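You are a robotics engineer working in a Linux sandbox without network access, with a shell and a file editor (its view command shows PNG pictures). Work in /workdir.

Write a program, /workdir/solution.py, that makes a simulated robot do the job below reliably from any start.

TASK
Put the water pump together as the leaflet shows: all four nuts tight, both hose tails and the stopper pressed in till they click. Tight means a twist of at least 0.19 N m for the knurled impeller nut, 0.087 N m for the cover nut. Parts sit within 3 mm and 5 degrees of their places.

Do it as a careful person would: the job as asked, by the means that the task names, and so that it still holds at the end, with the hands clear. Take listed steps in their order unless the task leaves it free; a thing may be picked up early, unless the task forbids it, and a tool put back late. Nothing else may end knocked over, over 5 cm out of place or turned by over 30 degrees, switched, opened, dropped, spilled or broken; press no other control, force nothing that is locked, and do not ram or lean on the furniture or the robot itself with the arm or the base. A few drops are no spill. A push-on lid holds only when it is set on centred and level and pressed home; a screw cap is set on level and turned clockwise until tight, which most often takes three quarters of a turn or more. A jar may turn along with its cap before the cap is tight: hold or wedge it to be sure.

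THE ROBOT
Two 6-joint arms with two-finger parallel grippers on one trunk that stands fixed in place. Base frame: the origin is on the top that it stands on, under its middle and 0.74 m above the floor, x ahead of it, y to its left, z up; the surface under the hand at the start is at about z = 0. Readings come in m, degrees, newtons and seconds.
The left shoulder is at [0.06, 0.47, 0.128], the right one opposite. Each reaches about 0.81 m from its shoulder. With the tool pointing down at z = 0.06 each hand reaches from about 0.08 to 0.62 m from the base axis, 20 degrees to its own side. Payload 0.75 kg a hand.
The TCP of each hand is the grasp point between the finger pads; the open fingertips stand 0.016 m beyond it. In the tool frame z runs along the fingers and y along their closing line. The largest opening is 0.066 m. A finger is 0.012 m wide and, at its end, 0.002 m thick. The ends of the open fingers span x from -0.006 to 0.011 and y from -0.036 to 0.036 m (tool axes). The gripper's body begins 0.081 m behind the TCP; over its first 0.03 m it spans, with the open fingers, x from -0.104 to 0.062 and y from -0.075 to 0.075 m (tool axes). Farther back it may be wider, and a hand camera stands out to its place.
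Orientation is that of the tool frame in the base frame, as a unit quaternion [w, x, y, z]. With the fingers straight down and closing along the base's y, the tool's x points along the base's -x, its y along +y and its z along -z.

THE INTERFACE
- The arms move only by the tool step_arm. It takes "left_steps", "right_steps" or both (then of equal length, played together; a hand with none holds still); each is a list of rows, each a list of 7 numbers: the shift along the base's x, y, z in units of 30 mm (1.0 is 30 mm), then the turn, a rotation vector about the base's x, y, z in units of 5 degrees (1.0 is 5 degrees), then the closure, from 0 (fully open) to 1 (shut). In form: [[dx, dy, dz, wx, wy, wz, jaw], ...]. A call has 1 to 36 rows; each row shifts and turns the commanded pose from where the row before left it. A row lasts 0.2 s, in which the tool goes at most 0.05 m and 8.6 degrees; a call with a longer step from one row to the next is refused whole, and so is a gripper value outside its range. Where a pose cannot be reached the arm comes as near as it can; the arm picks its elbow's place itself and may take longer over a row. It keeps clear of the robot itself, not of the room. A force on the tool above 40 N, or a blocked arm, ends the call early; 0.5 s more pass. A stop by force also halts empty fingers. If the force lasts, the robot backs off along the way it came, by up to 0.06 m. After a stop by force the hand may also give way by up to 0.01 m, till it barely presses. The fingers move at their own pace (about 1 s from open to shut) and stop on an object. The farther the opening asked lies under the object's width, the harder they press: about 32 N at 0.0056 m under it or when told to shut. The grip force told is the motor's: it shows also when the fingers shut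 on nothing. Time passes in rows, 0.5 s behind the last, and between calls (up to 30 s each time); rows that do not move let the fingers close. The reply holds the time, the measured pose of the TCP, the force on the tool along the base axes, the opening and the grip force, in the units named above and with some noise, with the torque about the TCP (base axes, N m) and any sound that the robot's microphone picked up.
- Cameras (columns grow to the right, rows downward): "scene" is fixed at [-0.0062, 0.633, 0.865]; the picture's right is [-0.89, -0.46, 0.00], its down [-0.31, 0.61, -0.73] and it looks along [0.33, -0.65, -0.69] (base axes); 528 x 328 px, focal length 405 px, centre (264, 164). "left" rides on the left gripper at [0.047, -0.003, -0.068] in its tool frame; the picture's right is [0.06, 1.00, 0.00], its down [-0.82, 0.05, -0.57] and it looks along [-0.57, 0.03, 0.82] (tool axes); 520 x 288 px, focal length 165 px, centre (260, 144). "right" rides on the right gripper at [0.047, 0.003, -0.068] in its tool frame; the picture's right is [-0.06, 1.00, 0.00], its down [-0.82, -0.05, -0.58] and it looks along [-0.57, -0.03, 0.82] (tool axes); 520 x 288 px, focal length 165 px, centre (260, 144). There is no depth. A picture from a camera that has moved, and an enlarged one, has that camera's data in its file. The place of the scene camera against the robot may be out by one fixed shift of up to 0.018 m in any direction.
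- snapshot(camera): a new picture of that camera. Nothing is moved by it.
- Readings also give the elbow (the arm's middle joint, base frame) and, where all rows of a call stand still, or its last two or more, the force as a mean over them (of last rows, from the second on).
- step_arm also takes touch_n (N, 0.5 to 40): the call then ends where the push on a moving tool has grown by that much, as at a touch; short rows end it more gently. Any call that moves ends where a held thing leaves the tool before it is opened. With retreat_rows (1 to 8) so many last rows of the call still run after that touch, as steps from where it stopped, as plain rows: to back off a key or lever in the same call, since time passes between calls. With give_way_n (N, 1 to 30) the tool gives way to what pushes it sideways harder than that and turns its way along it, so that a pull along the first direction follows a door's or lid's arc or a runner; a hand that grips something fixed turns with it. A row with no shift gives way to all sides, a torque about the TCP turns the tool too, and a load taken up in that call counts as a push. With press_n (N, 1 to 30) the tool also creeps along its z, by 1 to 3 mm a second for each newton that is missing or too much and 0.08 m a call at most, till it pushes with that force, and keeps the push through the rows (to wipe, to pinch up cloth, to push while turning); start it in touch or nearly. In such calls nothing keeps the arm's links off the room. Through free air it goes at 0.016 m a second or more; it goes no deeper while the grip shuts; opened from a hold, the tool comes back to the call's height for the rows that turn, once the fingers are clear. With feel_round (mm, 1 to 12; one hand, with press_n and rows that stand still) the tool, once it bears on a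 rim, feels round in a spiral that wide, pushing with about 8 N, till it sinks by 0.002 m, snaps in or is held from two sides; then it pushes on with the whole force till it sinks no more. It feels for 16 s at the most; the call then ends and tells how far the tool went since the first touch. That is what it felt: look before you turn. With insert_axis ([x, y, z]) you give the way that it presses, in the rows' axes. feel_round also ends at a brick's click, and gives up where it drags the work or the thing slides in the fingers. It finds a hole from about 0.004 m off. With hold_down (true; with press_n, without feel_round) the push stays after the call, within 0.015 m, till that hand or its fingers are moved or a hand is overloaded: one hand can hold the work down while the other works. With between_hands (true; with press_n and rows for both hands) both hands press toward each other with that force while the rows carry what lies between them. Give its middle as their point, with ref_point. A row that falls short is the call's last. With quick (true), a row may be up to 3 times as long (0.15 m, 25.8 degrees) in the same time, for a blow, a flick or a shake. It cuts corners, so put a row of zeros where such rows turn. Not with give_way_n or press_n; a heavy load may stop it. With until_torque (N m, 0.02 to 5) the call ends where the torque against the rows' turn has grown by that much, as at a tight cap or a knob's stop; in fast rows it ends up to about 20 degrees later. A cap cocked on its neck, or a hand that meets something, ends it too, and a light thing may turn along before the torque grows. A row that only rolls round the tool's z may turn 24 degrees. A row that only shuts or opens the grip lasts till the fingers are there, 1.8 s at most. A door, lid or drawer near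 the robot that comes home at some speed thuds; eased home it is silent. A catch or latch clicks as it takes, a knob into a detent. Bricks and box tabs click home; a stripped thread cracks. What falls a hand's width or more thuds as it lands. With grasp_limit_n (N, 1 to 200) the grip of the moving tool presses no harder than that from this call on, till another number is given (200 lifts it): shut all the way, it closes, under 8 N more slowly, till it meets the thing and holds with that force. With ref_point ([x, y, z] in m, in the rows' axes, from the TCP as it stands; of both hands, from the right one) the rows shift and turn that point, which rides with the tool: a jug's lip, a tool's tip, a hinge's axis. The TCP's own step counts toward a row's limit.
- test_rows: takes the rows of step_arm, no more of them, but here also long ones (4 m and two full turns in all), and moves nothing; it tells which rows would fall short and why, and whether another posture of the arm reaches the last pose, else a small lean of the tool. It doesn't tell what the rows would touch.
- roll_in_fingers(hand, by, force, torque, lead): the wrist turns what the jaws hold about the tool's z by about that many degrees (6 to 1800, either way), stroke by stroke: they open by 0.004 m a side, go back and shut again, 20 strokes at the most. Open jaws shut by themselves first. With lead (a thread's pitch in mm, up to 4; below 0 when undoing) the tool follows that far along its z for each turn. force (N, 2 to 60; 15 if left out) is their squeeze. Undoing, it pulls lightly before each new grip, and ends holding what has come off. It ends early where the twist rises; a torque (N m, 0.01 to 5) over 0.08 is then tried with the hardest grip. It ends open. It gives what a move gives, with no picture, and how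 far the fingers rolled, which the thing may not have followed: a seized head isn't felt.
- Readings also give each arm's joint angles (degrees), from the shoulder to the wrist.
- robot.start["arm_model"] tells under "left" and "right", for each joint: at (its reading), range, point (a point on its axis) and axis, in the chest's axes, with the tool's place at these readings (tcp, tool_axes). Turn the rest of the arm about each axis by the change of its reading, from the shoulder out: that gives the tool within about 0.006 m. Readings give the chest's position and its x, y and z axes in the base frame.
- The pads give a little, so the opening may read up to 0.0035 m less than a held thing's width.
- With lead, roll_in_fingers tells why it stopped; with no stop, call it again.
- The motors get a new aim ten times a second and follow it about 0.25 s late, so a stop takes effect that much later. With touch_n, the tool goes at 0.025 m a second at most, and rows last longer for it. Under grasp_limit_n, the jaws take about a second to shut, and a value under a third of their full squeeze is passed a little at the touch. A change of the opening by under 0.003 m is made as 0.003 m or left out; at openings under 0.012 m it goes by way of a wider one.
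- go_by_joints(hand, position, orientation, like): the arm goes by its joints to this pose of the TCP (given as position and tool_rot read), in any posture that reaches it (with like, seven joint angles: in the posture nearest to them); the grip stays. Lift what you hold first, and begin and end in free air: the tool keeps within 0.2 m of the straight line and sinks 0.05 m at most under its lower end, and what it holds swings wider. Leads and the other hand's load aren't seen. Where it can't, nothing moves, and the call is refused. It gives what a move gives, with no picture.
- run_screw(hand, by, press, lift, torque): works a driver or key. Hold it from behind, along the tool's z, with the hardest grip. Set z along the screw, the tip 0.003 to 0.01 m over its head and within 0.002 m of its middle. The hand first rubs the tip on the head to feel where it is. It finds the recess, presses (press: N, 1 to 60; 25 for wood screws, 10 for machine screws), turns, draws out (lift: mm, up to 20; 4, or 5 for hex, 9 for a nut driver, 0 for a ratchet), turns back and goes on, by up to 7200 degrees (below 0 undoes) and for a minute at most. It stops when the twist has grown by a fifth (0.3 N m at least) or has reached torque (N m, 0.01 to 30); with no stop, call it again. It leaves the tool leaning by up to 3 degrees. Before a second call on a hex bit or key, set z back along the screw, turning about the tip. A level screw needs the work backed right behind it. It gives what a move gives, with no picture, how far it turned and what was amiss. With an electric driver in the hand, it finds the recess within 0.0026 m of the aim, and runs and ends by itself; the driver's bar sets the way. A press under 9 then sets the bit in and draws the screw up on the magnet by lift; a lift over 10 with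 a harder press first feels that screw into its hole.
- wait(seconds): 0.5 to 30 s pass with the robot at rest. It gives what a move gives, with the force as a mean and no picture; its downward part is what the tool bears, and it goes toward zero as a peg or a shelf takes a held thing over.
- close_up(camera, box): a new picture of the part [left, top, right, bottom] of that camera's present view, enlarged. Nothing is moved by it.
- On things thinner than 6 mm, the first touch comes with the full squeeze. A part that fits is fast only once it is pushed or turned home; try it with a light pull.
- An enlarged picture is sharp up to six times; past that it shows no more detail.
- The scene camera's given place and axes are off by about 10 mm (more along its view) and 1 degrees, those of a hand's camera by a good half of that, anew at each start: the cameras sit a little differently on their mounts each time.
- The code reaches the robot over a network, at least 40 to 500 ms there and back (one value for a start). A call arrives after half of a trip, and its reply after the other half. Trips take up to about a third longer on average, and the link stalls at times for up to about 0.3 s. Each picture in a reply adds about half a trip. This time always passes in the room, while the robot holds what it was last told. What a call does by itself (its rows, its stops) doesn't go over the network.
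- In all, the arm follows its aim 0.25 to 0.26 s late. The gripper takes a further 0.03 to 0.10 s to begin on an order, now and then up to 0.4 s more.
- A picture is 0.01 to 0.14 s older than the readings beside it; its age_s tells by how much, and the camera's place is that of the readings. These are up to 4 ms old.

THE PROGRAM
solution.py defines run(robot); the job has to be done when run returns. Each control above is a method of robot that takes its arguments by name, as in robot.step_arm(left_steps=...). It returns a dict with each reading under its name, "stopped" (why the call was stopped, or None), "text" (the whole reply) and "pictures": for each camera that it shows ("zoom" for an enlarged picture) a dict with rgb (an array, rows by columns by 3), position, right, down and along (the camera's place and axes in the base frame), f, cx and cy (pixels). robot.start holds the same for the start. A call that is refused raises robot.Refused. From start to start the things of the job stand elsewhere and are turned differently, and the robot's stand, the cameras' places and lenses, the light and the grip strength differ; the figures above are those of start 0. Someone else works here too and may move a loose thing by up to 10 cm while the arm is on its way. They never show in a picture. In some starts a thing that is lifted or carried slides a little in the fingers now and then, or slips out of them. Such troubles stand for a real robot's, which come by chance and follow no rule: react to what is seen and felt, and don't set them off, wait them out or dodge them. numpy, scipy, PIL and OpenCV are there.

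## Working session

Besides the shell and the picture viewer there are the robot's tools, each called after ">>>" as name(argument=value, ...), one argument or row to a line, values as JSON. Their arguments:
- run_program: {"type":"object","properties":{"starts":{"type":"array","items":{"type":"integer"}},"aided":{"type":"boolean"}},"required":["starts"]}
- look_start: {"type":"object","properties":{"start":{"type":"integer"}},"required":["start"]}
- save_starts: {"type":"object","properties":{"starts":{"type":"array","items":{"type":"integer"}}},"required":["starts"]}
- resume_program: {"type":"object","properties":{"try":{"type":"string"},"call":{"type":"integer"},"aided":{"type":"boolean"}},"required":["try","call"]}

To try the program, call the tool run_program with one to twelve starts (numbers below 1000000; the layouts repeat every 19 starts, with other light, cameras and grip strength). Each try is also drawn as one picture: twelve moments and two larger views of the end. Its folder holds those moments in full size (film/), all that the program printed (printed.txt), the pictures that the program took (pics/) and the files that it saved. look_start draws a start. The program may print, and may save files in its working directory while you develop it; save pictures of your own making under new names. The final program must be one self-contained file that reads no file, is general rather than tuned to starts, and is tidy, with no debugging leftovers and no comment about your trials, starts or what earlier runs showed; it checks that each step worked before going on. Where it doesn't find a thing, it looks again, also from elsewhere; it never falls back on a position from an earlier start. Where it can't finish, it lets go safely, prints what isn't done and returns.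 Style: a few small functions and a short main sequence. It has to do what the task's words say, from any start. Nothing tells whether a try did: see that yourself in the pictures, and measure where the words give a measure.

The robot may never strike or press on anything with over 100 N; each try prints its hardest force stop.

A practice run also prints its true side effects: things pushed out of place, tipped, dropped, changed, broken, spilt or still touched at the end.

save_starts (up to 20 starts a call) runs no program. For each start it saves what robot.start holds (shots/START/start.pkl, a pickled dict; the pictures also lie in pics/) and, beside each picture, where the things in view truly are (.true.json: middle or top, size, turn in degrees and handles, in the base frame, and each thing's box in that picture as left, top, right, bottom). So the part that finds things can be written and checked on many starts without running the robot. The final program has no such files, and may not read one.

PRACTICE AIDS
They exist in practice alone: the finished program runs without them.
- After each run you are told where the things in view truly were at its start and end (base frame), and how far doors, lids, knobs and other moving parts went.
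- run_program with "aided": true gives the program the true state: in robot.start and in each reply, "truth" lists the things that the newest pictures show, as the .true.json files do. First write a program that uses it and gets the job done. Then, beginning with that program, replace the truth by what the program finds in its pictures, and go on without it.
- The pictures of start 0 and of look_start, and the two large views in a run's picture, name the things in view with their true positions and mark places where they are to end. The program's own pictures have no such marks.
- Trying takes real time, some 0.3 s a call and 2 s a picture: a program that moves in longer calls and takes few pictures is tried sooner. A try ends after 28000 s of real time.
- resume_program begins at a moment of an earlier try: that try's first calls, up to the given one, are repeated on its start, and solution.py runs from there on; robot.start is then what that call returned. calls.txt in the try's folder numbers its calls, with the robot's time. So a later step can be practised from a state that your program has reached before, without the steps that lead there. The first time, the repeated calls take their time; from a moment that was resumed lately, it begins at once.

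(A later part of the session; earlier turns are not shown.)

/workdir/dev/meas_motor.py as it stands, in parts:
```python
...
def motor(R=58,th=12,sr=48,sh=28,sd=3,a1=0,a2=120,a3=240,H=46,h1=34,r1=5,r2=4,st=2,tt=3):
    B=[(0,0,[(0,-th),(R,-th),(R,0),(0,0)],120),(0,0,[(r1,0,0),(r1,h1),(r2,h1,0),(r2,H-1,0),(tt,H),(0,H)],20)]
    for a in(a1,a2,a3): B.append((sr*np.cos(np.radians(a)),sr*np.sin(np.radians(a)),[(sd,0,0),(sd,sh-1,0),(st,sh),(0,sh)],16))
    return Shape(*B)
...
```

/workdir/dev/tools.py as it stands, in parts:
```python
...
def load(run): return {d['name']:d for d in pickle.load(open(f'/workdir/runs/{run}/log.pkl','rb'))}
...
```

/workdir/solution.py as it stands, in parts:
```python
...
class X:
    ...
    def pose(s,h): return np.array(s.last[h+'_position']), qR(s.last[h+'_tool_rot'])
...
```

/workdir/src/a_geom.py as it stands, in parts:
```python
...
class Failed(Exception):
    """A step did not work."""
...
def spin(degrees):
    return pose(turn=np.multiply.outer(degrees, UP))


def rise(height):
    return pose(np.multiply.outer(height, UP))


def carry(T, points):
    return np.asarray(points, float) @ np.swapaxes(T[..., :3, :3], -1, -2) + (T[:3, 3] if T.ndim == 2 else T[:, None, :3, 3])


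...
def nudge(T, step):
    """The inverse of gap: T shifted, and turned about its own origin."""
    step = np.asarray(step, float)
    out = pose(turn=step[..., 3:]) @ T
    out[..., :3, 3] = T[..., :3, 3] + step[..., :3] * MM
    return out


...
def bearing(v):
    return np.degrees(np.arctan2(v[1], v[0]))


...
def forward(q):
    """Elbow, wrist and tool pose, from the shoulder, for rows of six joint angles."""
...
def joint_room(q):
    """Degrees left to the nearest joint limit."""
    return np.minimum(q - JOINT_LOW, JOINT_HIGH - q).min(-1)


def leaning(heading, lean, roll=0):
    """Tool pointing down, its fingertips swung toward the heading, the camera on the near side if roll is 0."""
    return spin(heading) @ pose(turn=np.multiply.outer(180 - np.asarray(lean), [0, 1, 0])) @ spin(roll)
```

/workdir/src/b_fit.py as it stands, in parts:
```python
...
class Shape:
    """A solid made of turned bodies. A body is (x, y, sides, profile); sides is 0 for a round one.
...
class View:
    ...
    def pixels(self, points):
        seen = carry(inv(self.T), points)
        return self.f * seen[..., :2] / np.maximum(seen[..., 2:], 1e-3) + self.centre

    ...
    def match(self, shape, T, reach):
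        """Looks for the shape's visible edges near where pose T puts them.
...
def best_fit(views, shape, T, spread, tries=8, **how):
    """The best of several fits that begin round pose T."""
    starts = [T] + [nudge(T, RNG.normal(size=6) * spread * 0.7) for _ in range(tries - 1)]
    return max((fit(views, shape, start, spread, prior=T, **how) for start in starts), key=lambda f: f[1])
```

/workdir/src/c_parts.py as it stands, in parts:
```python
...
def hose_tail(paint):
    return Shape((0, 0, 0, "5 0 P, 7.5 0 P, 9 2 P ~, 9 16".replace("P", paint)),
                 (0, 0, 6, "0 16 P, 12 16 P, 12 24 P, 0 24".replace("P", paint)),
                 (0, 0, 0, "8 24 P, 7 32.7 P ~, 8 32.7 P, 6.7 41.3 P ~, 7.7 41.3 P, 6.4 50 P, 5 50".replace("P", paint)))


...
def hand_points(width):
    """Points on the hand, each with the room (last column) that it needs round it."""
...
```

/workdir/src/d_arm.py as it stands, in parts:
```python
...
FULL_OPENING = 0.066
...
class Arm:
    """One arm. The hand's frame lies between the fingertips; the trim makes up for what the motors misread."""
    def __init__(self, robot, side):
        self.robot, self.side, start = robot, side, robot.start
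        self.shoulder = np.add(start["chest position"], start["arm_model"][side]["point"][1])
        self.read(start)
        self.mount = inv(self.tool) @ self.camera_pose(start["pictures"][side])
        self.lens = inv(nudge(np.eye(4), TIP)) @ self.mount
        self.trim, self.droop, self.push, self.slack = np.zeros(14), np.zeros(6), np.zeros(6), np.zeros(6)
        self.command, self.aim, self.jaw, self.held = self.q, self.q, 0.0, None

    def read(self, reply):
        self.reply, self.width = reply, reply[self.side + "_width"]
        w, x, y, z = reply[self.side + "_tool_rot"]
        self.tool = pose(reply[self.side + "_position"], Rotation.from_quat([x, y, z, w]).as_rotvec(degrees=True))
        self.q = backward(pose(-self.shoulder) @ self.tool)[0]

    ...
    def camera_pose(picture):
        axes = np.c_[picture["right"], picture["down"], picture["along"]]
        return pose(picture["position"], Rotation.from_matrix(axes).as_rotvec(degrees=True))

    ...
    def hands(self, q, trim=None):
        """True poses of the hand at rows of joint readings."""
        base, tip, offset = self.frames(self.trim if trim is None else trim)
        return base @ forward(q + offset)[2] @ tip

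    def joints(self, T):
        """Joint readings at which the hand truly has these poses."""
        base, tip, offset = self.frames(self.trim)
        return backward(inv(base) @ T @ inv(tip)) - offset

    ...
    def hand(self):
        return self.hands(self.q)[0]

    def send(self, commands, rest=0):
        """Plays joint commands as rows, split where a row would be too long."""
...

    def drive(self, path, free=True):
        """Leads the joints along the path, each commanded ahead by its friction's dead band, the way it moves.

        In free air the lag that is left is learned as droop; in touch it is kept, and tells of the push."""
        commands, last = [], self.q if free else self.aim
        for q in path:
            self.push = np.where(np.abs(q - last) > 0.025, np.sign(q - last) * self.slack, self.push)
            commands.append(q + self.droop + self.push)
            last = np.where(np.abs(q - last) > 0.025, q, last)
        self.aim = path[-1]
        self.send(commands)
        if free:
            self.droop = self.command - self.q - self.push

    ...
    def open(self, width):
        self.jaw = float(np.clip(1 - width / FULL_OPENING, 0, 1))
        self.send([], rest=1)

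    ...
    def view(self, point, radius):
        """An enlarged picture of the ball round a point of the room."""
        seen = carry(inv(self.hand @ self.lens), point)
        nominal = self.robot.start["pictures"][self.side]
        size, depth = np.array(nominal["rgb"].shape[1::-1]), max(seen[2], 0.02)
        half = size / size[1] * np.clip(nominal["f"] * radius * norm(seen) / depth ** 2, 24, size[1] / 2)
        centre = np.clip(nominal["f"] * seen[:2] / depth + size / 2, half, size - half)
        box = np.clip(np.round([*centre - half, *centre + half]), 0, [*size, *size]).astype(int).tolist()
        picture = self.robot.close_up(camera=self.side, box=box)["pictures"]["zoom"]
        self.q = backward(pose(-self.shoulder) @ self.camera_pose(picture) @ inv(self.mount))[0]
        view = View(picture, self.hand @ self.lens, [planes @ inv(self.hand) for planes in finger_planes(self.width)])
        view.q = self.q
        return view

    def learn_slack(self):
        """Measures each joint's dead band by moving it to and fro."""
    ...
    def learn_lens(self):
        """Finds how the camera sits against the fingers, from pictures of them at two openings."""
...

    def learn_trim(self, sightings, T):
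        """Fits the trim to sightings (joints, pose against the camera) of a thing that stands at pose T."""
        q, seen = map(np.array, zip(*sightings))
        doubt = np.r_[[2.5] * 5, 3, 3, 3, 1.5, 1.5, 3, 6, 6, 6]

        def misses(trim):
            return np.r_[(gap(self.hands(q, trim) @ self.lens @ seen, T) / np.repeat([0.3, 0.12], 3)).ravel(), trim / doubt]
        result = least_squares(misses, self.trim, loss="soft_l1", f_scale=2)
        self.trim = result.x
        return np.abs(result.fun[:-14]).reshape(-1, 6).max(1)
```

```bash
cd /workdir && cat > src/e_plan.py <<'E'

# ---------------------------------------------------------------- the bench, and ways through it

TRUNK = Shape((0, 0, 0, "0 0 any, 60 0 any, 60 70 any, 35 70 any, 35 900 any, 0 900"))
ARM_BASE = Shape((0, 0, 0, "0 0 any, 100 0 any, 100 25 any, 55 25 any, 55 180 any, 0 180"))
MOTOR_BODY = Shape((0, 0, 0, "0 -125 any, 56 -125 any, 56 -12 any, 0 -12"))
MOTOR_BOXES = [((0, 0, -0.119), (0.07, 0.07, 0.006)), ((-0.055, 0, -0.06), (0.025, 0.035, 0.03))]
LEAFLET_BOX = (0.318, 0.13, 0.005), (0.1, 0.215, 0.145)


def box_distance(points, T, middle, half):
    return (np.abs(carry(inv(T), points) - middle) - half).max(1)


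class Thing:
    """A part: its shape, how it is gripped (heights on its axis, opening) and its pose T once that is known."""

    def __init__(self, name, shape, width=0, heights=(), turns=range(0, 360, 15), reach=0, force=20):
        self.name, self.shape, self.width, self.force = name, shape, width * MM, force
        self.heights, self.turns, self.reach = heights, turns, reach
        self.T, self.seat = None, None

    @property
    def middle(self):
        return carry(self.T, self.shape.middle)

    def grips(self, leans):
        """Poses of the hand in the part's frame; the pads meet the axis a little behind their tips."""
        choices = np.array(list(product(self.turns, leans, self.heights, (0, 180) if self.reach else [0])), float)
        turn, lean, height, flip = choices.T
        place = pose(np.c_[0 * turn, 0 * turn + self.reach, height] * MM)
        return spin(turn) @ place @ leaning(0, lean, flip) @ rise(4 * MM), choices


class Bench:
    """All that is known of the work place."""

    def __init__(self, robot):
        self.robot, self.arms = robot, [Arm(robot, side) for side in ("left", "right")]
        self.motor, self.things, self.board, self.site = Thing("motor", MOTOR), [], None, None

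    def solids(self, skip=()):
        held = [arm.held for arm in self.arms]
        return [(t.shape, t.T) for t in [self.motor, *self.things] if t.T is not None and t not in skip and t not in held]

    def distance(self, points, skip=()):
        """How far points are from the table and from all that stands on it."""
        d = points[:, 2].copy()
        solids = self.solids(skip) + [(TRUNK, np.eye(4))] + [(ARM_BASE, pose(a.shoulder * [1, 1, 0])) for a in self.arms]
        boxes = [self.board] if self.board else []
        if self.motor.T is not None:
            solids.append((MOTOR_BODY, self.motor.T))
            boxes += [(self.motor.T, *box) for box in MOTOR_BOXES] + [(self.site, *LEAFLET_BOX)]
        for shape, T in solids:
            near = norm(points - carry(T, shape.middle), axis=1) < shape.radius + 0.07
            d[near] = np.minimum(d[near], shape.distance(carry(inv(T), points[near])))
        return np.min([d] + [box_distance(points, *box) for box in boxes], 0)

    def room(self, arm, T, width, skip=(), load=False):
        """The least clearance (m) of hand, forearm and load at each pose of the hand."""
        T, points = T.reshape(-1, 4, 4), hand_points(width)
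        if load and arm.held:
            outline = carry(arm.hold, arm.held.shape.fixed[0][::5])
            points = np.r_[points, np.c_[outline, np.zeros(len(outline))]]
        elbow, wrist, _ = forward(arm.joints(T))
        links = arm.shoulder + np.stack([wrist + (elbow - wrist) * u for u in (0, 0.2, 0.4)], 1)
        world = np.concatenate([carry(T, points[:, :3]), links], 1)
        return (self.distance(world.reshape(-1, 3), skip).reshape(len(T), -1) - np.r_[points[:, 3], [0.05] * 3]).min(1)

    def path(self, arm, corners):
        """The joint path through these corners in steps of a row, or None if it passes too near something."""
        path = [corners[0]]
        for a, b in zip(corners, corners[1:]):
            step = gap(*arm.hands(np.array([a, b])))
            path += list(np.linspace(a, b, int(max(norm(step[:3]) / 26, np.abs(b - a).max() / 6)) + 2)[1:])
        T = arm.hands(np.array(path))
        room = self.room(arm, T, arm.width, load=True)
        from_ends = [room[i] + 0.25 * norm(T[:, :3, 3] - T[i, :3, 3], axis=1) for i in (0, -1)]
        return np.array(path[1:]) if np.all(room > np.min(from_ends, 0).clip(max=0.03) - 0.004) else None

    def travel(self, arm, q):
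        """Takes the arm to these joint angles, by raised corners where the straight way is not free."""
        routes = [[arm.q, q]]
        for spread in np.linspace(2, 16, 150):
            swing = RNG.normal(size=(2, 6)) * [1, 0, 1, 0, 1, 0] * spread - RNG.uniform(0, 2.5, (2, 1)) * spread * np.eye(6)[1]
            routes.append([arm.q, *np.clip([arm.q, q] + swing, JOINT_LOW, JOINT_HIGH), q])
        for route in routes:
            path = self.path(arm, route)
            if path is not None:
                return arm.drive(path)
        raise Failed(f"no free way for the {arm.side} arm")

    def park(self, arm):
        self.travel(arm, np.array([np.copysign(12, arm.shoulder[1]), -22, 92, 0, 95, 0]))

    def go(self, arm, T):
        """Takes this hand to pose T, and the other one out of its way."""
        for other in self.arms:
            if other is not arm and other.q[0] * np.sign(other.shoulder[1]) < 8:
                self.park(other)
        self.travel(arm, arm.joints(T)[0])

    def merit(self, arm, T, width, skip=()):
        """Rates poses of the hand by their clearance and joint room; below zero they are unfit."""
        merit = np.minimum(joint_room(arm.joints(T)) / 3, 6)
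        usable = merit > 0
        if usable.any():
            merit[usable] = np.minimum(merit[usable], self.room(arm, T[usable], width, skip) / MM)
        return merit
E
cat > dev/dbg.py <<'E'

# ================= development only
import pickle, base64, traceback, time, zlib
np.set_printoptions(precision=2,suppress=True,linewidth=170)
class Counted:
    def __init__(s,r,n=0): s.r=r; s.n=n; s.start=r.start; s.Refused=r.Refused; s.t=0
    def __getattr__(s,k):
        f=getattr(s.r,k)
        def call(**kw):
            s.n+=1; out=f(**kw); s.t=out.get('t',s.t)
            if out.get('stopped'): print('  STOP',s.n,k,out['stopped'])
            return out
        return call
def draw(v,items,sc=1,col=(255,0,255)):
    im=cv2.resize(v.rgb,None,fx=sc,fy=sc,interpolation=cv2.INTER_CUBIC)
    for sh,T in items:
        for u in (v.pixels(carry(T,v.match(sh,T,3)[0]))+.5)*sc-.5:
            cv2.circle(im,tuple(np.round(u*4).astype(int).tolist()),2,col,-1,cv2.LINE_AA,2)
    return im
SHOTS=[]
def shot(b,v,items,tag):
    n=b.robot.n; im=draw(v,items); t=f'{n} {tag}'
    cv2.putText(im,t,(3,12),cv2.FONT_HERSHEY_SIMPLEX,0.42,(0,0,0),3); cv2.putText(im,t,(3,12),cv2.FONT_HERSHEY_SIMPLEX,0.42,(255,255,0),1)
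    cv2.imwrite(f's{n:04d}_{tag.split()[0]}.png',im[...,::-1])
    SHOTS.append(dict(n=n,tag=tag,name=tag.split()[0],rgb=v.rgb,f=v.f,cx=v.centre[0]+.5,cy=v.centre[1]+.5,T=v.T,fingers=v.fingers,poses=[T for _,T in items]))
def dump(): pickle.dump(SHOTS,open('shots.pkl','wb'))
def checkpoint(b,tag,**extra):
    A=[{k:(v.name if isinstance(v,Thing) else v) for k,v in vars(a).items() if k not in('robot','reply')} for a in b.arms]
    st=dict(n=b.robot.n,arms=A,things={t.name:{k:v for k,v in vars(t).items() if k in('T','seat')} for t in [b.motor,*b.things]},
            rest={k:v for k,v in vars(b).items() if k in('board','site')},extra=extra,rng=RNG.bit_generator.state)
    pickle.dump(st,open(f'ck_{tag}.pkl','wb')); print('CK',tag,'call',b.robot.n,'t',b.robot.t)
def restore(b,st):
    by={t.name:t for t in [b.motor,*b.things]}
    for k,v in st['things'].items(): vars(by[k]).update(v)
    for a,d in zip(b.arms,st['arms']): vars(a).update(d); a.held=by.get(a.held)
    vars(b).update(st['rest']); b.robot.n=st['n']; RNG.bit_generator.state=st['rng']
E
python - <<'E'
import re
s=open('/workdir/src/d_arm.py').read()
s=s.replace('''        self.mount = inv(self.tool) @ self.camera_pose(start["pictures"][side])
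''','''        picture = start["pictures"][side]
        self.mount = inv(self.tool) @ self.camera_pose(picture)
        self.focal, self.frame = picture["f"], np.array(picture["rgb"].shape[1::-1])
''')
s=s.replace('''        nominal = self.robot.start["pictures"][self.side]
        size, depth = np.array(nominal["rgb"].shape[1::-1]), max(seen[2], 0.02)
''','''        size, depth = self.frame, max(seen[2], 0.02)
''').replace('nominal["f"]','self.focal')
open('/workdir/src/d_arm.py','w').write(s)
E
cat > dev/build.py <<'E'
# usage: build.py main.py [checkpoint.pkl]
import sys,glob,base64,zlib,pickle
src=''.join(open(f).read() for f in sorted(glob.glob('/workdir/src/*.py')))
if len(sys.argv)>1:
    src+=open('/workdir/dev/dbg.py').read()
    ck='None'
    if len(sys.argv)>2:
        raw=open(sys.argv[2],'rb').read(); ck='pickle.loads(zlib.decompress(base64.b64decode(%r)))'%base64.b64encode(zlib.compress(raw)); print('resume at call',pickle.loads(raw)['n'])
    src+='\nCK=%s\n'%ck+open(sys.argv[1]).read()
compile(src,'solution.py','exec'); open('/workdir/solution.py','w').write(src); print(len(src.splitlines()),'lines')
E
python - <<'E'
import json,glob,pickle
T={}
for s in range(19):
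    seen=[]
    for f in glob.glob(f'/workdir/shots/{s}/pics/*.true.json'):
        for t in json.load(open(f))['things']:
            t={k:v for k,v in t.items() if k!='box'}
            if t not in seen: seen.append(t)
    T[s]=seen; print(s,len(seen),end='; ')
pickle.dump(T,open('/workdir/dev/truths.pkl','wb'))
for t in T[0]: print(t['name'],t['centre'],t['yaw'],t['tilt'])
E
```

```text
0 16; 1 16; 2 15; 3 16; 4 16; 5 16; 6 16; 7 16; 8 16; 9 16; 10 16; 11 16; 12 16; 13 16; 14 16; 15 15; 16 16; 17 16; 18 16; ceramic seal ring [0.312, 0.094, 0.016] -84.0 0
sprung shaft seal [0.438, 0.002, 0.019] -85.0 0
brass impeller [0.202, 0.141, 0.019] 12.0 0
pump gasket [0.4, 0.095, 0.026] -90.0 0
pump cover [0.364, -0.424, 0.046] -46.0 0
inlet strainer [0.369, -0.277, 0.028] 25.0 0
knurled impeller nut [0.48, -0.179, 0.018] 180.0 0
cover nut [0.282, 0.016, 0.017] -177.0 90
cover nut [0.422, -0.238, 0.017] -177.0 90
cover nut [0.495, -0.133, 0.017] -176.0 90
black hose tail [0.17, -0.347, 0.014] 62.0 90
orange hose tail [0.491, -0.069, 0.026] 33.0 90
priming stopper [0.203, -0.145, 0.019] 133.0 90
pump motor [0.33, -0.15, 0.098] -90.0 0
pump work board [0.475, -0.15, 0.006] -90.0 0
nut driver [0.5, -0.35, 0.027] -90.0 0
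```

```bash
cd /workdir && python - <<'E'
s=open('src/d_arm.py').read()
s=s[:s.index('\n    def learn_trim')]
s=s.replace("self.command, self.aim, self.jaw, self.held = self.q, self.q, 0.0, None","self.command, self.aim, self.jaw = self.q, self.q, 0.0\n        self.held, self.hold, self.sightings = None, None, []")
open('src/d_arm.py','w').write(s)
E
cat > src/f_look.py <<'E'

# ---------------------------------------------------------------- looking

def doubt(shift, height, tilt, turn):
    return np.array([shift, shift, height, tilt, tilt, turn], float)


def viewpoints(bench, arm, point, distances, leans=(0, 15, 30, 45)):
    """Free poses of the hand from which its camera sees the point clear of the fingers."""
    heading = bearing(point - arm.shoulder)
    turn, lean, roll, distance = np.array(list(product(range(-60, 61, 30), leans, range(-90, 91, 45), distances))).T
    T = leaning(heading + turn, lean, roll)
    T[:, :3, 3] = point - carry(T, [arm.lens[:3, 3]])[:, 0] - distance[:, None] * (T[:, :3, :3] @ [-0.29, 0, 0.957])
    return T[(joint_room(arm.joints(T)) > 12) & (bench.room(arm, T, FULL_OPENING, load=True) > 0.02)]


def nearest(arm, poses):
    if not len(poses):
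        raise Failed(f"the {arm.side} arm has no place to look from")
    return poses[np.abs(arm.joints(poses) - arm.q).sum(1).argmin()]


def look(bench, arm, thing, T=None, margin=0.008):
    """A close-up of a thing, with all that may hide it as screens."""
    T = thing.T if T is None else T
    view = arm.view(carry(T, thing.shape.middle), thing.shape.radius + margin)
    view.screens = [s for s in bench.solids([thing]) if norm(s[1][:3, 3] - T[:3, 3]) < 0.2]
    if arm.held and arm.held is not thing:
        view.screens.append((arm.held.shape, arm.hand @ arm.hold))
    return view


def fit_trims(bench):
    """Fits both arms' trims, and the motor's place on the board, to all sightings of the motor."""
    spread = np.r_[np.tile([2.5] * 5 + [3, 3, 3, 1.5, 1.5, 3, 6, 6, 6], 2), 50, 50, 10]

    def motor(x):
        return nudge(bench.motor.T, [x[28], x[29], 0, 0, 0, x[30]])

    def misses(x):
        rows = [x / spread]
        for arm, trim in zip(bench.arms, (x[:14], x[14:28])):
            if arm.sightings:
                q, seen = map(np.array, zip(*arm.sightings))
                rows.append((gap(arm.hands(q, trim) @ arm.lens @ seen, motor(x)) / np.repeat([0.3, 0.12], 3)).ravel())
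        return np.concatenate(rows)
    result = least_squares(misses, np.r_[bench.arms[0].trim, bench.arms[1].trim, 0, 0, 0], loss="soft_l1", f_scale=2)
    bench.arms[0].trim, bench.arms[1].trim, bench.motor.T = result.x[:14], result.x[14:28], motor(result.x)
    return result.fun[31:].reshape(-1, 6)


def calibrate(bench, arm):
    """Looks at the motor from several sides, and learns from that where the hand truly is."""
    motor = bench.motor
    for i in range(12):
        poses = viewpoints(bench, arm, motor.middle, [0.16 if i else 0.21], leans=(0, 20, 40))
        if arm.sightings:
            unlike = norm((arm.joints(poses)[:, None] - [q for q, _ in arm.sightings]) * [2, 2, 2, 1, 1, 0.7], axis=2).min(1)
            poses = poses[[np.argsort(unlike)[int(len(poses) * RNG.uniform(0.85, 0.99))]]]
        bench.go(arm, nearest(arm, poses))
        wide = len(arm.sightings) < 3
        view = look(bench, arm, motor, margin=0.02 if wide else 0)
        T, share = best_fit([view], MOTOR, motor.T, doubt(10, 8, 3, 5) if wide else doubt(3, 3, 1, 1.5),
                            tries=40 if wide else 10, reaches=(24, 16, 10, 6, 4, 3))
        NOTE(bench, view, [(MOTOR, T)], f"calib {share:.2f} {gap(motor.T, T)}")
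        if share > 0.55:
            arm.sightings.append((view.q, inv(view.T) @ T))
            res = fit_trims(bench)
        if len(arm.sightings) >= 7:
            print(arm.side, arm.trim, np.sqrt((res**2).mean(0)), arm.slack)
            return
    raise Failed(f"the {arm.side} camera does not find the motor")
E
cat > dev/common.py <<'E'
def NOTE(b,v,items,tag):
    shot(b,v,items,tag); print(' ',b.robot.n,tag)
HEX=range(30,390,60)
def make_things():
    return [Thing('ring',RING,30,[5.5]),Thing('seal',SEAL,24,[7]),Thing('impeller',IMPELLER,21,[13]),Thing('knurled',KNURLED,26,[6]),
        Thing('gasket',GASKET,22.4,[2.5],reach=46.8),Thing('cover',COVER,62,[60],(0,180)),
        *[Thing(f'nut{i}',NUT,10,[13],HEX) for i in range(3)],
        Thing('black tail',hose_tail('black'),16,[37]),Thing('orange tail',hose_tail('orange'),16,[37]),Thing('stopper',STOPPER,14,[24]),Thing('strainer',STRAINER,25,[22])]
TN={'ring':'ceramic seal ring','seal':'sprung shaft seal','impeller':'brass impeller','knurled':'knurled impeller nut','gasket':'pump gasket','cover':'pump cover','nut':'cover nut','black tail':'black hose tail','orange tail':'orange hose tail','stopper':'priming stopper','strainer':'inlet strainer'}
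def from_truth(b,truth):
    truth=list(truth)
    m=[t for t in truth if t['name']=='pump motor'][0]['centre']
    b.motor.T=pose([m[0],m[1],FLANGE_TOP]); b.site=pose([m[0],m[1],FLANGE_TOP]); b.board=(b.site,(0.145,0,-0.131),(0.275,0.35,0.006))
    for th in b.things:
        c=[t for t in truth if t['name']==TN[th.name.rstrip('012')]]
        if not c: print('no truth',th.name); continue
        t=c[0]; truth.remove(t)
        R=spin(t['yaw']+90)@pose(turn=[0,t['tilt'],0]); th.T=pose(t['centre'])@R@pose(-th.shape.middle)
E
cat > dev/m1.py <<'E'
def run(robot):
    b=Bench(Counted(robot)); b.things=make_things(); from_truth(b,TRUTH)
    try:
        for a in b.arms[::-1]:
            b.travel(a,np.array([np.copysign(25,a.shoulder[1]),10,115,0,55,0.]))
            a.learn_slack(); a.learn_lens(); print(a.side,a.slack,a.droop,gap(np.eye(4),a.lens)[:3])
            calibrate(b,a)
        checkpoint(b,'cal')
    except Exception: traceback.print_exc()
    dump()
E
cat > dev/mk.sh <<'E'
#!/bin/bash
# mk.sh main.py start [checkpoint]
cd /workdir
python - <<P > /tmp/main.py
import pickle
print('TRUTH=',pickle.load(open('dev/truths.pkl','rb'))[$2%19]); print(open('dev/common.py').read()); print(open('$1').read())
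P
python dev/build.py /tmp/main.py $3
E
chmod +x dev/mk.sh; dev/mk.sh dev/m1.py 0; python - <<'E'
exec(open('/workdir/solution.py').read())
class R: start=pickle.load(open('/workdir/shots/0/start.pkl','rb')); Refused=Exception
b=Bench(R); b.things=make_things(); from_truth(b,TRUTH)
for a in b.arms:
    print(a.q,a.hand[:3,3]); print(a.hands(np.array([np.copysign(25,a.shoulder[1]),10,115,0,55,0.]))[0], a.hands(np.array([np.copysign(12, a.shoulder[1]), -22, 92, 0, 95, 0]))[0][:3,3])
    t=time.time(); print(len(viewpoints(b,a,b.motor.middle,[.16],(0,20,40))),time.time()-t)
E
```

```text
753 lines
[ -0.19  -8.03  79.55   0.12 108.94  -0.04] [0.3  0.47 0.31]
[[-0.91 -0.42  0.    0.33]
 [-0.42  0.91  0.    0.6 ]
 [-0.    0.   -1.    0.04]
 [ 0.    0.    0.    1.  ]] [0.28 0.52 0.31]
15 0.012022733688354492
[ 49.67  19.64  48.4   -0.1  112.78  49.63] [ 0.3  -0.18  0.31]
[[-0.91  0.42  0.    0.33]
 [ 0.42  0.91 -0.   -0.6 ]
 [-0.    0.   -1.    0.04]
 [ 0.    0.    0.    1.  ]] [ 0.28 -0.52  0.31]
70 0.011736154556274414
```

```bash
cd /workdir && sed -i 's/10,115,0,55,0\./-8,102,0,78,0./' dev/m1.py && dev/mk.sh dev/m1.py 0
```

```text
753 lines
```

>>> run_program(
  starts=[0],
)

```text
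start 0: the program ran to its end; ended at 125 s after 53 calls; force stops 0; side effects: none; picture: runs/013_start0/film.png
truly, at the start (base frame, m): ceramic seal ring middle [0.312, 0.094, 0.016], turned -84.0 degrees; sprung shaft seal middle [0.438, 0.002, 0.019], turned -85.0 degrees; brass impeller middle [0.202, 0.141, 0.019], turned 12.0 degrees; pump gasket middle [0.4, 0.095, 0.026], turned -90.0 degrees; pump cover middle [0.364, -0.424, 0.046], turned -46.0 degrees; inlet strainer middle [0.369, -0.277, 0.028], turned 25.0 degrees; knurled impeller nut middle [0.48, -0.179, 0.018], turned 180.0 degrees; cover nut middle [0.282, 0.016, 0.017], turned -177.0 degrees; cover nut middle [0.422, -0.238, 0.017], turned -177.0 degrees; cover nut middle [0.495, -0.133, 0.017], turned -176.0 degrees; black hose tail middle [0.17, -0.347, 0.014], turned 62.0 degrees; orange hose tail middle [0.491, -0.069, 0.026], turned 33.0 degrees; priming stopper middle [0.203, -0.145, 0.019], turned 133.0 degrees; pump motor middle [0.33, -0.15, 0.098], turned -90.0 degrees; pump work board middle [0.475, -0.15, 0.006], turned -90.0 degrees; nut driver middle [0.5, -0.35, 0.027], turned -90.0 degrees
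truly, at the end (base frame, m): ceramic seal ring middle [0.312, 0.094, 0.016], turned -84.0 degrees; sprung shaft seal middle [0.438, 0.002, 0.019], turned -85.0 degrees; pump gasket middle [0.4, 0.095, 0.026], turned -90.0 degrees; pump cover middle [0.364, -0.424, 0.046], turned -46.0 degrees; inlet strainer middle [0.369, -0.277, 0.028], turned 25.0 degrees; knurled impeller nut middle [0.48, -0.179, 0.018], turned 180.0 degrees; cover nut middle [0.282, 0.016, 0.017], turned -177.0 degrees; cover nut middle [0.422, -0.238, 0.017], turned -177.0 degrees; cover nut middle [0.495, -0.133, 0.017], turned -176.0 degrees; black hose tail middle [0.17, -0.347, 0.014], turned 62.0 degrees; orange hose tail middle [0.491, -0.069, 0.026], turned 33.0 degrees; priming stopper middle [0.203, -0.145, 0.019], turned 133.0 degrees; pump motor middle [0.33, -0.15, 0.098], turned -90.0 degrees; pump work board middle [0.475, -0.15, 0.006], turned -90.0 degrees; gasket rest middle [0.4, 0.095, 0.018], turned -90.0 degrees; pump leaflet middle [0.644, -0.02, 0.145], turned -90.0 degrees
right [0.09 1.   0.06 0.47 0.47 0.01] [ 1.53 -0.11  0.48 -1.18 -0.69  1.84] [ 39.56   5.42 -81.82]
  13 calib 0.87 [ 2.56 -1.94 -1.53 -0.44  0.54 -2.53]
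  15 calib 0.88 [-3.99 -1.54 -0.3  -0.01  0.43  0.21]
  18 calib 0.85 [-1.78  0.57 -0.11  0.58  1.2   0.61]
  21 calib 0.83 [ 0.59 -1.07 -0.51 -0.12  0.04 -0.37]
  23 calib 0.86 [ 0.12  0.2  -0.07 -0.1   0.03  0.03]
  25 calib 0.89 [-0.3   0.11 -0.05 -0.02 -0.06 -0.06]
  27 calib 0.85 [-0.17 -0.25  0.16 -0.06 -0.07 -0.05]
right [ 0.    0.14 -0.45 -0.09 -0.04  1.36 -0.17 -0.12 -0.58  0.28 -2.46  0.   -0.   -0.56] [0.44 0.6  0.4  0.53 0.53 0.44] [0.09 1.   0.06 0.47 0.47 0.01]
left [0.22 0.86 0.39 0.33 0.25 0.07] [ 0.28  0.16 -0.34  0.    0.07  0.36] [ 44.19  -2.47 -88.59]
  40 calib 0.87 [-2.69 -1.91 -1.77  0.12 -1.59 -1.47]
  42 calib 0.86 [-0.46 -0.14  2.06 -0.66 -0.02  0.17]
  45 calib 0.89 [-2.04 -0.27 -1.09 -0.12 -0.12 -0.01]
  47 calib 0.90 [-0.67 -0.18  0.94  0.39  0.13 -0.27]
  49 calib 0.87 [-0.26  0.2  -0.95 -0.15 -0.29  0.02]
  51 calib 0.87 [-0.1  -0.1   0.24  0.06 -0.   -0.02]
  53 calib 0.84 [-0.12 -0.25 -0.09  0.03 -0.02 -0.09]
left [-0.14 -0.25 -0.59  0.47  0.99  0.87 -0.13 -0.    0.13  0.3  -2.93  0.13  0.99 -2.14] [0.41 0.48 0.97 0.75 0.9  0.54] [0.22 0.86 0.39 0.33 0.25 0.07]
CK cal call 53 t 124.8
```

```bash
cd /workdir && cat > dev/m2.py <<'E'
def run(robot):
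    b=Bench(Counted(robot)); b.things=make_things(); from_truth(b,TRUTH)
    try:
        a=b.arms[1]
        def st(t): print(t.ljust(8),'lag',a.command-a.q,'q',a.q,a.reply['right_joint angles'] if t in('trav',) else '')
        a.send([],rest=2); st('rest')
        b.travel(a,np.array([np.copysign(25,a.shoulder[1]),-8,102,0,78,0.])); st('trav')
        a.send([],rest=2); st('rest')
        for n in(3,12):
            for step in(4,-4,4,-4):
                a.send(np.linspace(a.command,a.command+step,n+1)[1:]); st(f'{n} {step}')
        for r in (60,-120,60): a.roll(r); st(f'roll{r}')
        b.travel(a,np.array([50,15,62,0,85,0.])); st('trav')
        for step in(4,-4,4,-4):
                a.send(np.linspace(a.command,a.command+step,13)[1:]); st(f'{n} {step}')
        for r in (60,-120,60): a.roll(r); st(f'roll{r}')
    except Exception: traceback.print_exc()
E
dev/mk.sh dev/m2.py 0
```

```text
760 lines
```

>>> run_program(
  starts=[0],
)

```text
start 0: the program ran to its end; ended at 49 s after 22 calls; force stops 0; side effects: none; picture: runs/014_start0/film.png
truly, at the start (base frame, m): ceramic seal ring middle [0.312, 0.094, 0.016], turned -84.0 degrees; sprung shaft seal middle [0.438, 0.002, 0.019], turned -85.0 degrees; brass impeller middle [0.202, 0.141, 0.019], turned 12.0 degrees; pump gasket middle [0.4, 0.095, 0.026], turned -90.0 degrees; pump cover middle [0.364, -0.424, 0.046], turned -46.0 degrees; inlet strainer middle [0.369, -0.277, 0.028], turned 25.0 degrees; knurled impeller nut middle [0.48, -0.179, 0.018], turned 180.0 degrees; cover nut middle [0.282, 0.016, 0.017], turned -177.0 degrees; cover nut middle [0.422, -0.238, 0.017], turned -177.0 degrees; cover nut middle [0.495, -0.133, 0.017], turned -176.0 degrees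; black hose tail middle [0.17, -0.347, 0.014], turned 62.0 degrees; orange hose tail middle [0.491, -0.069, 0.026], turned 33.0 degrees; priming stopper middle [0.203, -0.145, 0.019], turned 133.0 degrees; pump motor middle [0.33, -0.15, 0.098], turned -90.0 degrees; pump work board middle [0.475, -0.15, 0.006], turned -90.0 degrees; nut driver middle [0.5, -0.35, 0.027], turned -90.0 degrees
truly, at the end (base frame, m): ceramic seal ring middle [0.312, 0.094, 0.016], turned -84.0 degrees; sprung shaft seal middle [0.438, 0.002, 0.019], turned -85.0 degrees; brass impeller middle [0.202, 0.141, 0.019], turned 12.0 degrees; pump gasket middle [0.4, 0.095, 0.026], turned -90.0 degrees; pump cover middle [0.364, -0.424, 0.046], turned -46.0 degrees; knurled impeller nut middle [0.48, -0.179, 0.018], turned 180.0 degrees; cover nut middle [0.282, 0.016, 0.017], turned -177.0 degrees; cover nut middle [0.495, -0.133, 0.017], turned -176.0 degrees; black hose tail middle [0.17, -0.347, 0.014], turned 62.0 degrees; orange hose tail middle [0.491, -0.069, 0.026], turned 33.0 degrees; priming stopper middle [0.203, -0.145, 0.019], turned 133.0 degrees; pump motor middle [0.33, -0.15, 0.098], turned -90.0 degrees; pump work board middle [0.475, -0.15, 0.006], turned -90.0 degrees; gasket rest middle [0.4, 0.095, 0.018], turned -90.0 degrees; pump leaflet middle [0.644, -0.02, 0.145], turned -90.0 degrees; nut driver middle [0.5, -0.35, 0.027], turned -90.0 degrees
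rest     lag [-0.    0.03 -0.04 -0.    0.01 -0.  ] q [ 49.67  19.61  48.45  -0.1  112.77  49.63] 
trav     lag [ 0.66 -0.97  0.8  -0.86 -0.72  0.9 ] q [-25.66  -7.03 101.2    0.86  78.72  -0.9 ] [-25.7, -18.2, 0.0, 112.4, 0.9, 78.8, -1.0]
rest     lag [ 0.85 -0.97  0.83 -0.88 -0.76  0.98] q [-25.85  -7.03 101.17   0.88  78.76  -0.98] 
3 4      lag [ 1.44  0.97  0.44 -0.58 -0.18  1.25] q [-22.44  -4.97 105.56   4.58  82.18   2.75] 
3 -4     lag [ 0.95 -0.89  0.11 -1.32 -1.29  1.15] q [-25.95  -7.11 101.89   1.32  79.29  -1.15] 
3 4      lag [ 1.31  1.07  0.7  -0.56 -0.65  1.44] q [-22.31  -5.07 105.3    4.56  82.65   2.56] 
3 -4     lag [ 0.98 -0.51 -0.13 -1.23 -1.29  1.05] q [-25.98  -7.49 102.13   1.23  79.29  -1.05] 
12 4     lag [ 1.02  0.72  0.7  -0.31 -0.46  1.13] q [-22.02  -4.72 105.3    4.31  82.46   2.87] 
12 -4    lag [ 1.07 -0.82 -0.06 -1.19 -0.79  1.14] q [-26.07  -7.18 102.06   1.19  78.79  -1.14] 
12 4     lag [ 1.17  0.79  0.59 -0.43 -0.34  1.31] q [-22.17  -4.79 105.41   4.43  82.34   2.69] 
12 -4    lag [ 1.12 -0.88  0.06 -1.2  -0.86  1.3 ] q [-26.12  -7.12 101.94   1.2   78.86  -1.3 ] 
roll60   lag [ 0.68 -0.35  0.04 -0.12 -0.47  1.06] q [-25.68  -7.65 101.96   0.12  78.47  58.94] 
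roll-120 lag [ 1.29 -0.34  0.68 -1.24 -1.75  1.17] q [-26.29  -7.66 101.32   1.24  79.75 -61.17] 
roll60   lag [ 1.39 -0.35  0.66 -1.19 -0.8   1.89] q [-26.39  -7.65 101.34   1.19  78.8   -1.89] 
trav     lag [ 0.73  0.39 -0.31 -1.15 -0.4   0.45] q [49.93 13.64 63.1   0.29 84.67  0.46] [49.9, 2.4, 0.0, 74.3, 0.3, 84.7, 0.4]
12 4     lag [ 0.61  0.6   0.15 -0.66 -0.12  0.4 ] q [54.04 17.42 66.65  3.8  88.4   4.5 ] 
12 -4    lag [ 0.25 -1.39 -0.37 -0.93 -0.69  0.46] q [50.41 15.41 63.16  0.07 84.96  0.44] 
12 4     lag [ 0.42  0.79 -0.01 -0.37  0.1   0.33] q [54.24 17.24 66.81  3.52 88.18  4.57] 
12 -4    lag [ 0.24 -1.45 -0.33 -1.03 -0.61  0.44] q [50.42 15.48 63.13  0.17 84.89  0.46] 
roll60   lag [ 0.04 -0.98 -0.2   0.09  0.23  0.34] q [50.62 15.   63.   -0.95 84.05 60.56] 
roll-120 lag [ 0.64 -0.91  0.61 -1.26 -1.55  0.61] q [ 50.02  14.94  62.18   0.41  85.83 -59.71] 
roll60   lag [ 0.57 -0.93  0.31 -1.   -0.56  1.13] q [50.09 14.96 62.49  0.14 84.84 -0.23]
```

```bash
cd /workdir && python - <<'E'
s=open('src/d_arm.py').read()
s=s.replace('''    def drive(self''','''    def anchor(self):
        """Rows only tell steps; this sets the commanded pose itself, so that it is known. Needs free air."""
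        T = pose(self.shoulder) @ forward(self.q)[2][0]
        x, y, z, w = Rotation.from_matrix(T[:3, :3]).as_quat().tolist()
        self.command, self.aim, self.droop, self.push = self.q, self.q, np.zeros(6), np.zeros(6)
        self.read(self.robot.go_by_joints(hand=self.side, position=T[:3, 3].tolist(), orientation=[w, x, y, z],
                                          like=list(self.reply[self.side + "_joint angles"])))

    def drive(self''')
open('src/d_arm.py','w').write(s)
s=open('dev/m2.py').read()
s=s.replace("        a.send([],rest=2); st('rest')\n        for n in(3,12):","        a.anchor(); st('anchor'); print(a.reply['text'][:200]); a.send([],rest=2); st('rest')\n        for n in(12,):")
s=s.replace("for step in(4,-4,4,-4):\n                a.send(np.linspace(a.command,a.command+step,13)[1:]); st(f'{n} {step}')","for step in(4,-4,4,-4):\n                a.send(np.linspace(a.command,a.command+step,13)[1:]); st(f'{n} {step}'); a.send([],rest=4); st('rest')")
open('dev/m2.py','w').write(s)
E
dev/mk.sh dev/m2.py 0
```

```text
768 lines
```

>>> run_program(
  starts=[0],
)

```text
start 0: the program ran to its end; ended at 51 s after 23 calls; force stops 0; side effects: none; picture: runs/015_start0/film.png
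truly, at the start (base frame, m): ceramic seal ring middle [0.312, 0.094, 0.016], turned -84.0 degrees; sprung shaft seal middle [0.438, 0.002, 0.019], turned -85.0 degrees; brass impeller middle [0.202, 0.141, 0.019], turned 12.0 degrees; pump gasket middle [0.4, 0.095, 0.026], turned -90.0 degrees; pump cover middle [0.364, -0.424, 0.046], turned -46.0 degrees; inlet strainer middle [0.369, -0.277, 0.028], turned 25.0 degrees; knurled impeller nut middle [0.48, -0.179, 0.018], turned 180.0 degrees; cover nut middle [0.282, 0.016, 0.017], turned -177.0 degrees; cover nut middle [0.422, -0.238, 0.017], turned -177.0 degrees; cover nut middle [0.495, -0.133, 0.017], turned -176.0 degrees; black hose tail middle [0.17, -0.347, 0.014], turned 62.0 degrees; orange hose tail middle [0.491, -0.069, 0.026], turned 33.0 degrees; priming stopper middle [0.203, -0.145, 0.019], turned 133.0 degrees; pump motor middle [0.33, -0.15, 0.098], turned -90.0 degrees; pump work board middle [0.475, -0.15, 0.006], turned -90.0 degrees; nut driver middle [0.5, -0.35, 0.027], turned -90.0 degrees
truly, at the end (base frame, m): ceramic seal ring middle [0.312, 0.094, 0.016], turned -84.0 degrees; sprung shaft seal middle [0.438, 0.002, 0.019], turned -85.0 degrees; brass impeller middle [0.202, 0.141, 0.019], turned 12.0 degrees; pump gasket middle [0.4, 0.095, 0.026], turned -90.0 degrees; pump cover middle [0.364, -0.424, 0.046], turned -46.0 degrees; knurled impeller nut middle [0.48, -0.179, 0.018], turned 180.0 degrees; cover nut middle [0.282, 0.016, 0.017], turned -177.0 degrees; cover nut middle [0.495, -0.133, 0.017], turned -176.0 degrees; black hose tail middle [0.17, -0.347, 0.014], turned 62.0 degrees; orange hose tail middle [0.491, -0.069, 0.026], turned 33.0 degrees; priming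 stopper middle [0.203, -0.145, 0.019], turned 133.0 degrees; pump motor middle [0.33, -0.15, 0.098], turned -90.0 degrees; pump work board middle [0.475, -0.15, 0.006], turned -90.0 degrees; gasket rest middle [0.4, 0.095, 0.018], turned -90.0 degrees; pump leaflet middle [0.644, -0.02, 0.145], turned -90.0 degrees; nut driver middle [0.5, -0.35, 0.027], turned -90.0 degrees
rest     lag [-0.    0.03 -0.04 -0.    0.01 -0.  ] q [ 49.67  19.61  48.45  -0.1  112.77  49.63] 
trav     lag [ 0.87 -0.92  0.73 -0.99 -0.74  1.02] q [-25.87  -7.08 101.27   0.99  78.74  -1.02] [-25.8, -18.3, 0.0, 112.5, 1.0, 78.8, -1.0]
anchor   lag [ 0.19  0.16 -0.29 -0.04  0.24  0.06] q [-26.06  -7.24 101.55   1.04  78.5   -1.09] 
t: 6.0
left_position: [0.3005, 0.4689, 0.3262]
left_tool_rot: [-0.003, 0.002, 1.0, -0.001]
left_force: [0.2, -0.8, 1.2]
left_torque: [0.03, 0.03, -0.02]
left_width: 0.0659
left_grip_force: 0.0
left_jo
rest     lag [ 0.17  0.09 -0.27 -0.01  0.18  0.04] q [-26.04  -7.16 101.53   1.01  78.56  -1.06] 
12 4     lag [ 0.03  0.05  0.07  0.22  0.21 -0.24] q [-21.9   -3.12 105.2    4.77  82.53   3.22] 
12 -4    lag [-0.02 -1.41 -0.77 -0.25 -0.23  0.04] q [-25.86  -5.66 102.04   1.25  78.97  -1.06] 
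12 4     lag [0.15 0.11 0.09 0.25 0.1  0.23] q [-22.03  -3.18 105.18   4.74  82.64   2.74] 
12 -4    lag [-0.06 -1.5  -0.62 -0.28 -0.18  0.02] q [-25.81  -5.58 101.89   1.27  78.92  -1.04] 
roll60   lag [ 0.16 -1.34 -0.48 -0.16 -0.14  0.46] q [-26.04  -5.74 101.75   1.15  78.88  58.52] 
roll-120 lag [ 0.09 -1.18 -0.58 -0.07 -0.01 -0.53] q [-25.97  -5.9  101.84   1.06  78.75 -60.49] 
roll60   lag [ 0.02 -1.17 -0.58  0.03 -0.    0.62] q [-25.89  -5.9  101.85   0.96  78.74  -1.64] 
trav     lag [ 0.33 -0.33 -1.05 -0.12  0.41  0.09] q [49.67 15.33 63.05  0.12 84.59 -0.09] [49.7, 4.2, 0.0, 74.1, 0.1, 84.8, 0.0]
12 4     lag [ 0.1  -0.07 -0.32  0.33  0.33  0.4 ] q [53.9  19.07 66.32  3.67 88.67  3.6 ] 
rest     lag [ 0.06 -0.14 -0.25  0.38  0.18  0.36] q [53.94 19.14 66.25  3.62 88.82  3.64] 
12 -4    lag [-0.2  -2.2  -0.45 -0.02 -0.61 -0.37] q [50.2  17.2  62.45  0.02 85.61  0.37] 
rest     lag [-0.19 -2.22 -0.41 -0.02 -0.63 -0.36] q [50.19 17.22 62.41  0.02 85.63  0.36] 
12 4     lag [ 0.17 -0.43  0.41  0.24  0.03  0.09] q [53.83 19.43 65.59  3.76 88.97  3.91] 
rest     lag [ 0.15 -0.41  0.33  0.24  0.08  0.07] q [53.85 19.41 65.67  3.76 88.92  3.93] 
12 -4    lag [-0.16 -2.19 -0.66 -0.19 -0.44 -0.29] q [50.16 17.19 62.66  0.19 85.44  0.29] 
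rest     lag [-0.1  -2.19 -0.56 -0.07 -0.5  -0.13] q [50.1  17.19 62.56  0.07 85.5   0.13] 
roll60   lag [-0.11 -1.88 -0.55  0.04 -0.08  0.52] q [50.11 16.88 62.55 -0.04 85.08 59.48] 
roll-120 lag [ 0.04 -1.96 -0.43  0.01 -0.27 -0.65] q [ 49.96  16.96  62.43  -0.01  85.27 -59.35] 
roll60   lag [ 0.09 -1.73 -0.63 -0.14  0.11  0.78] q [49.91 16.73 62.63  0.14 84.89 -0.78]
```

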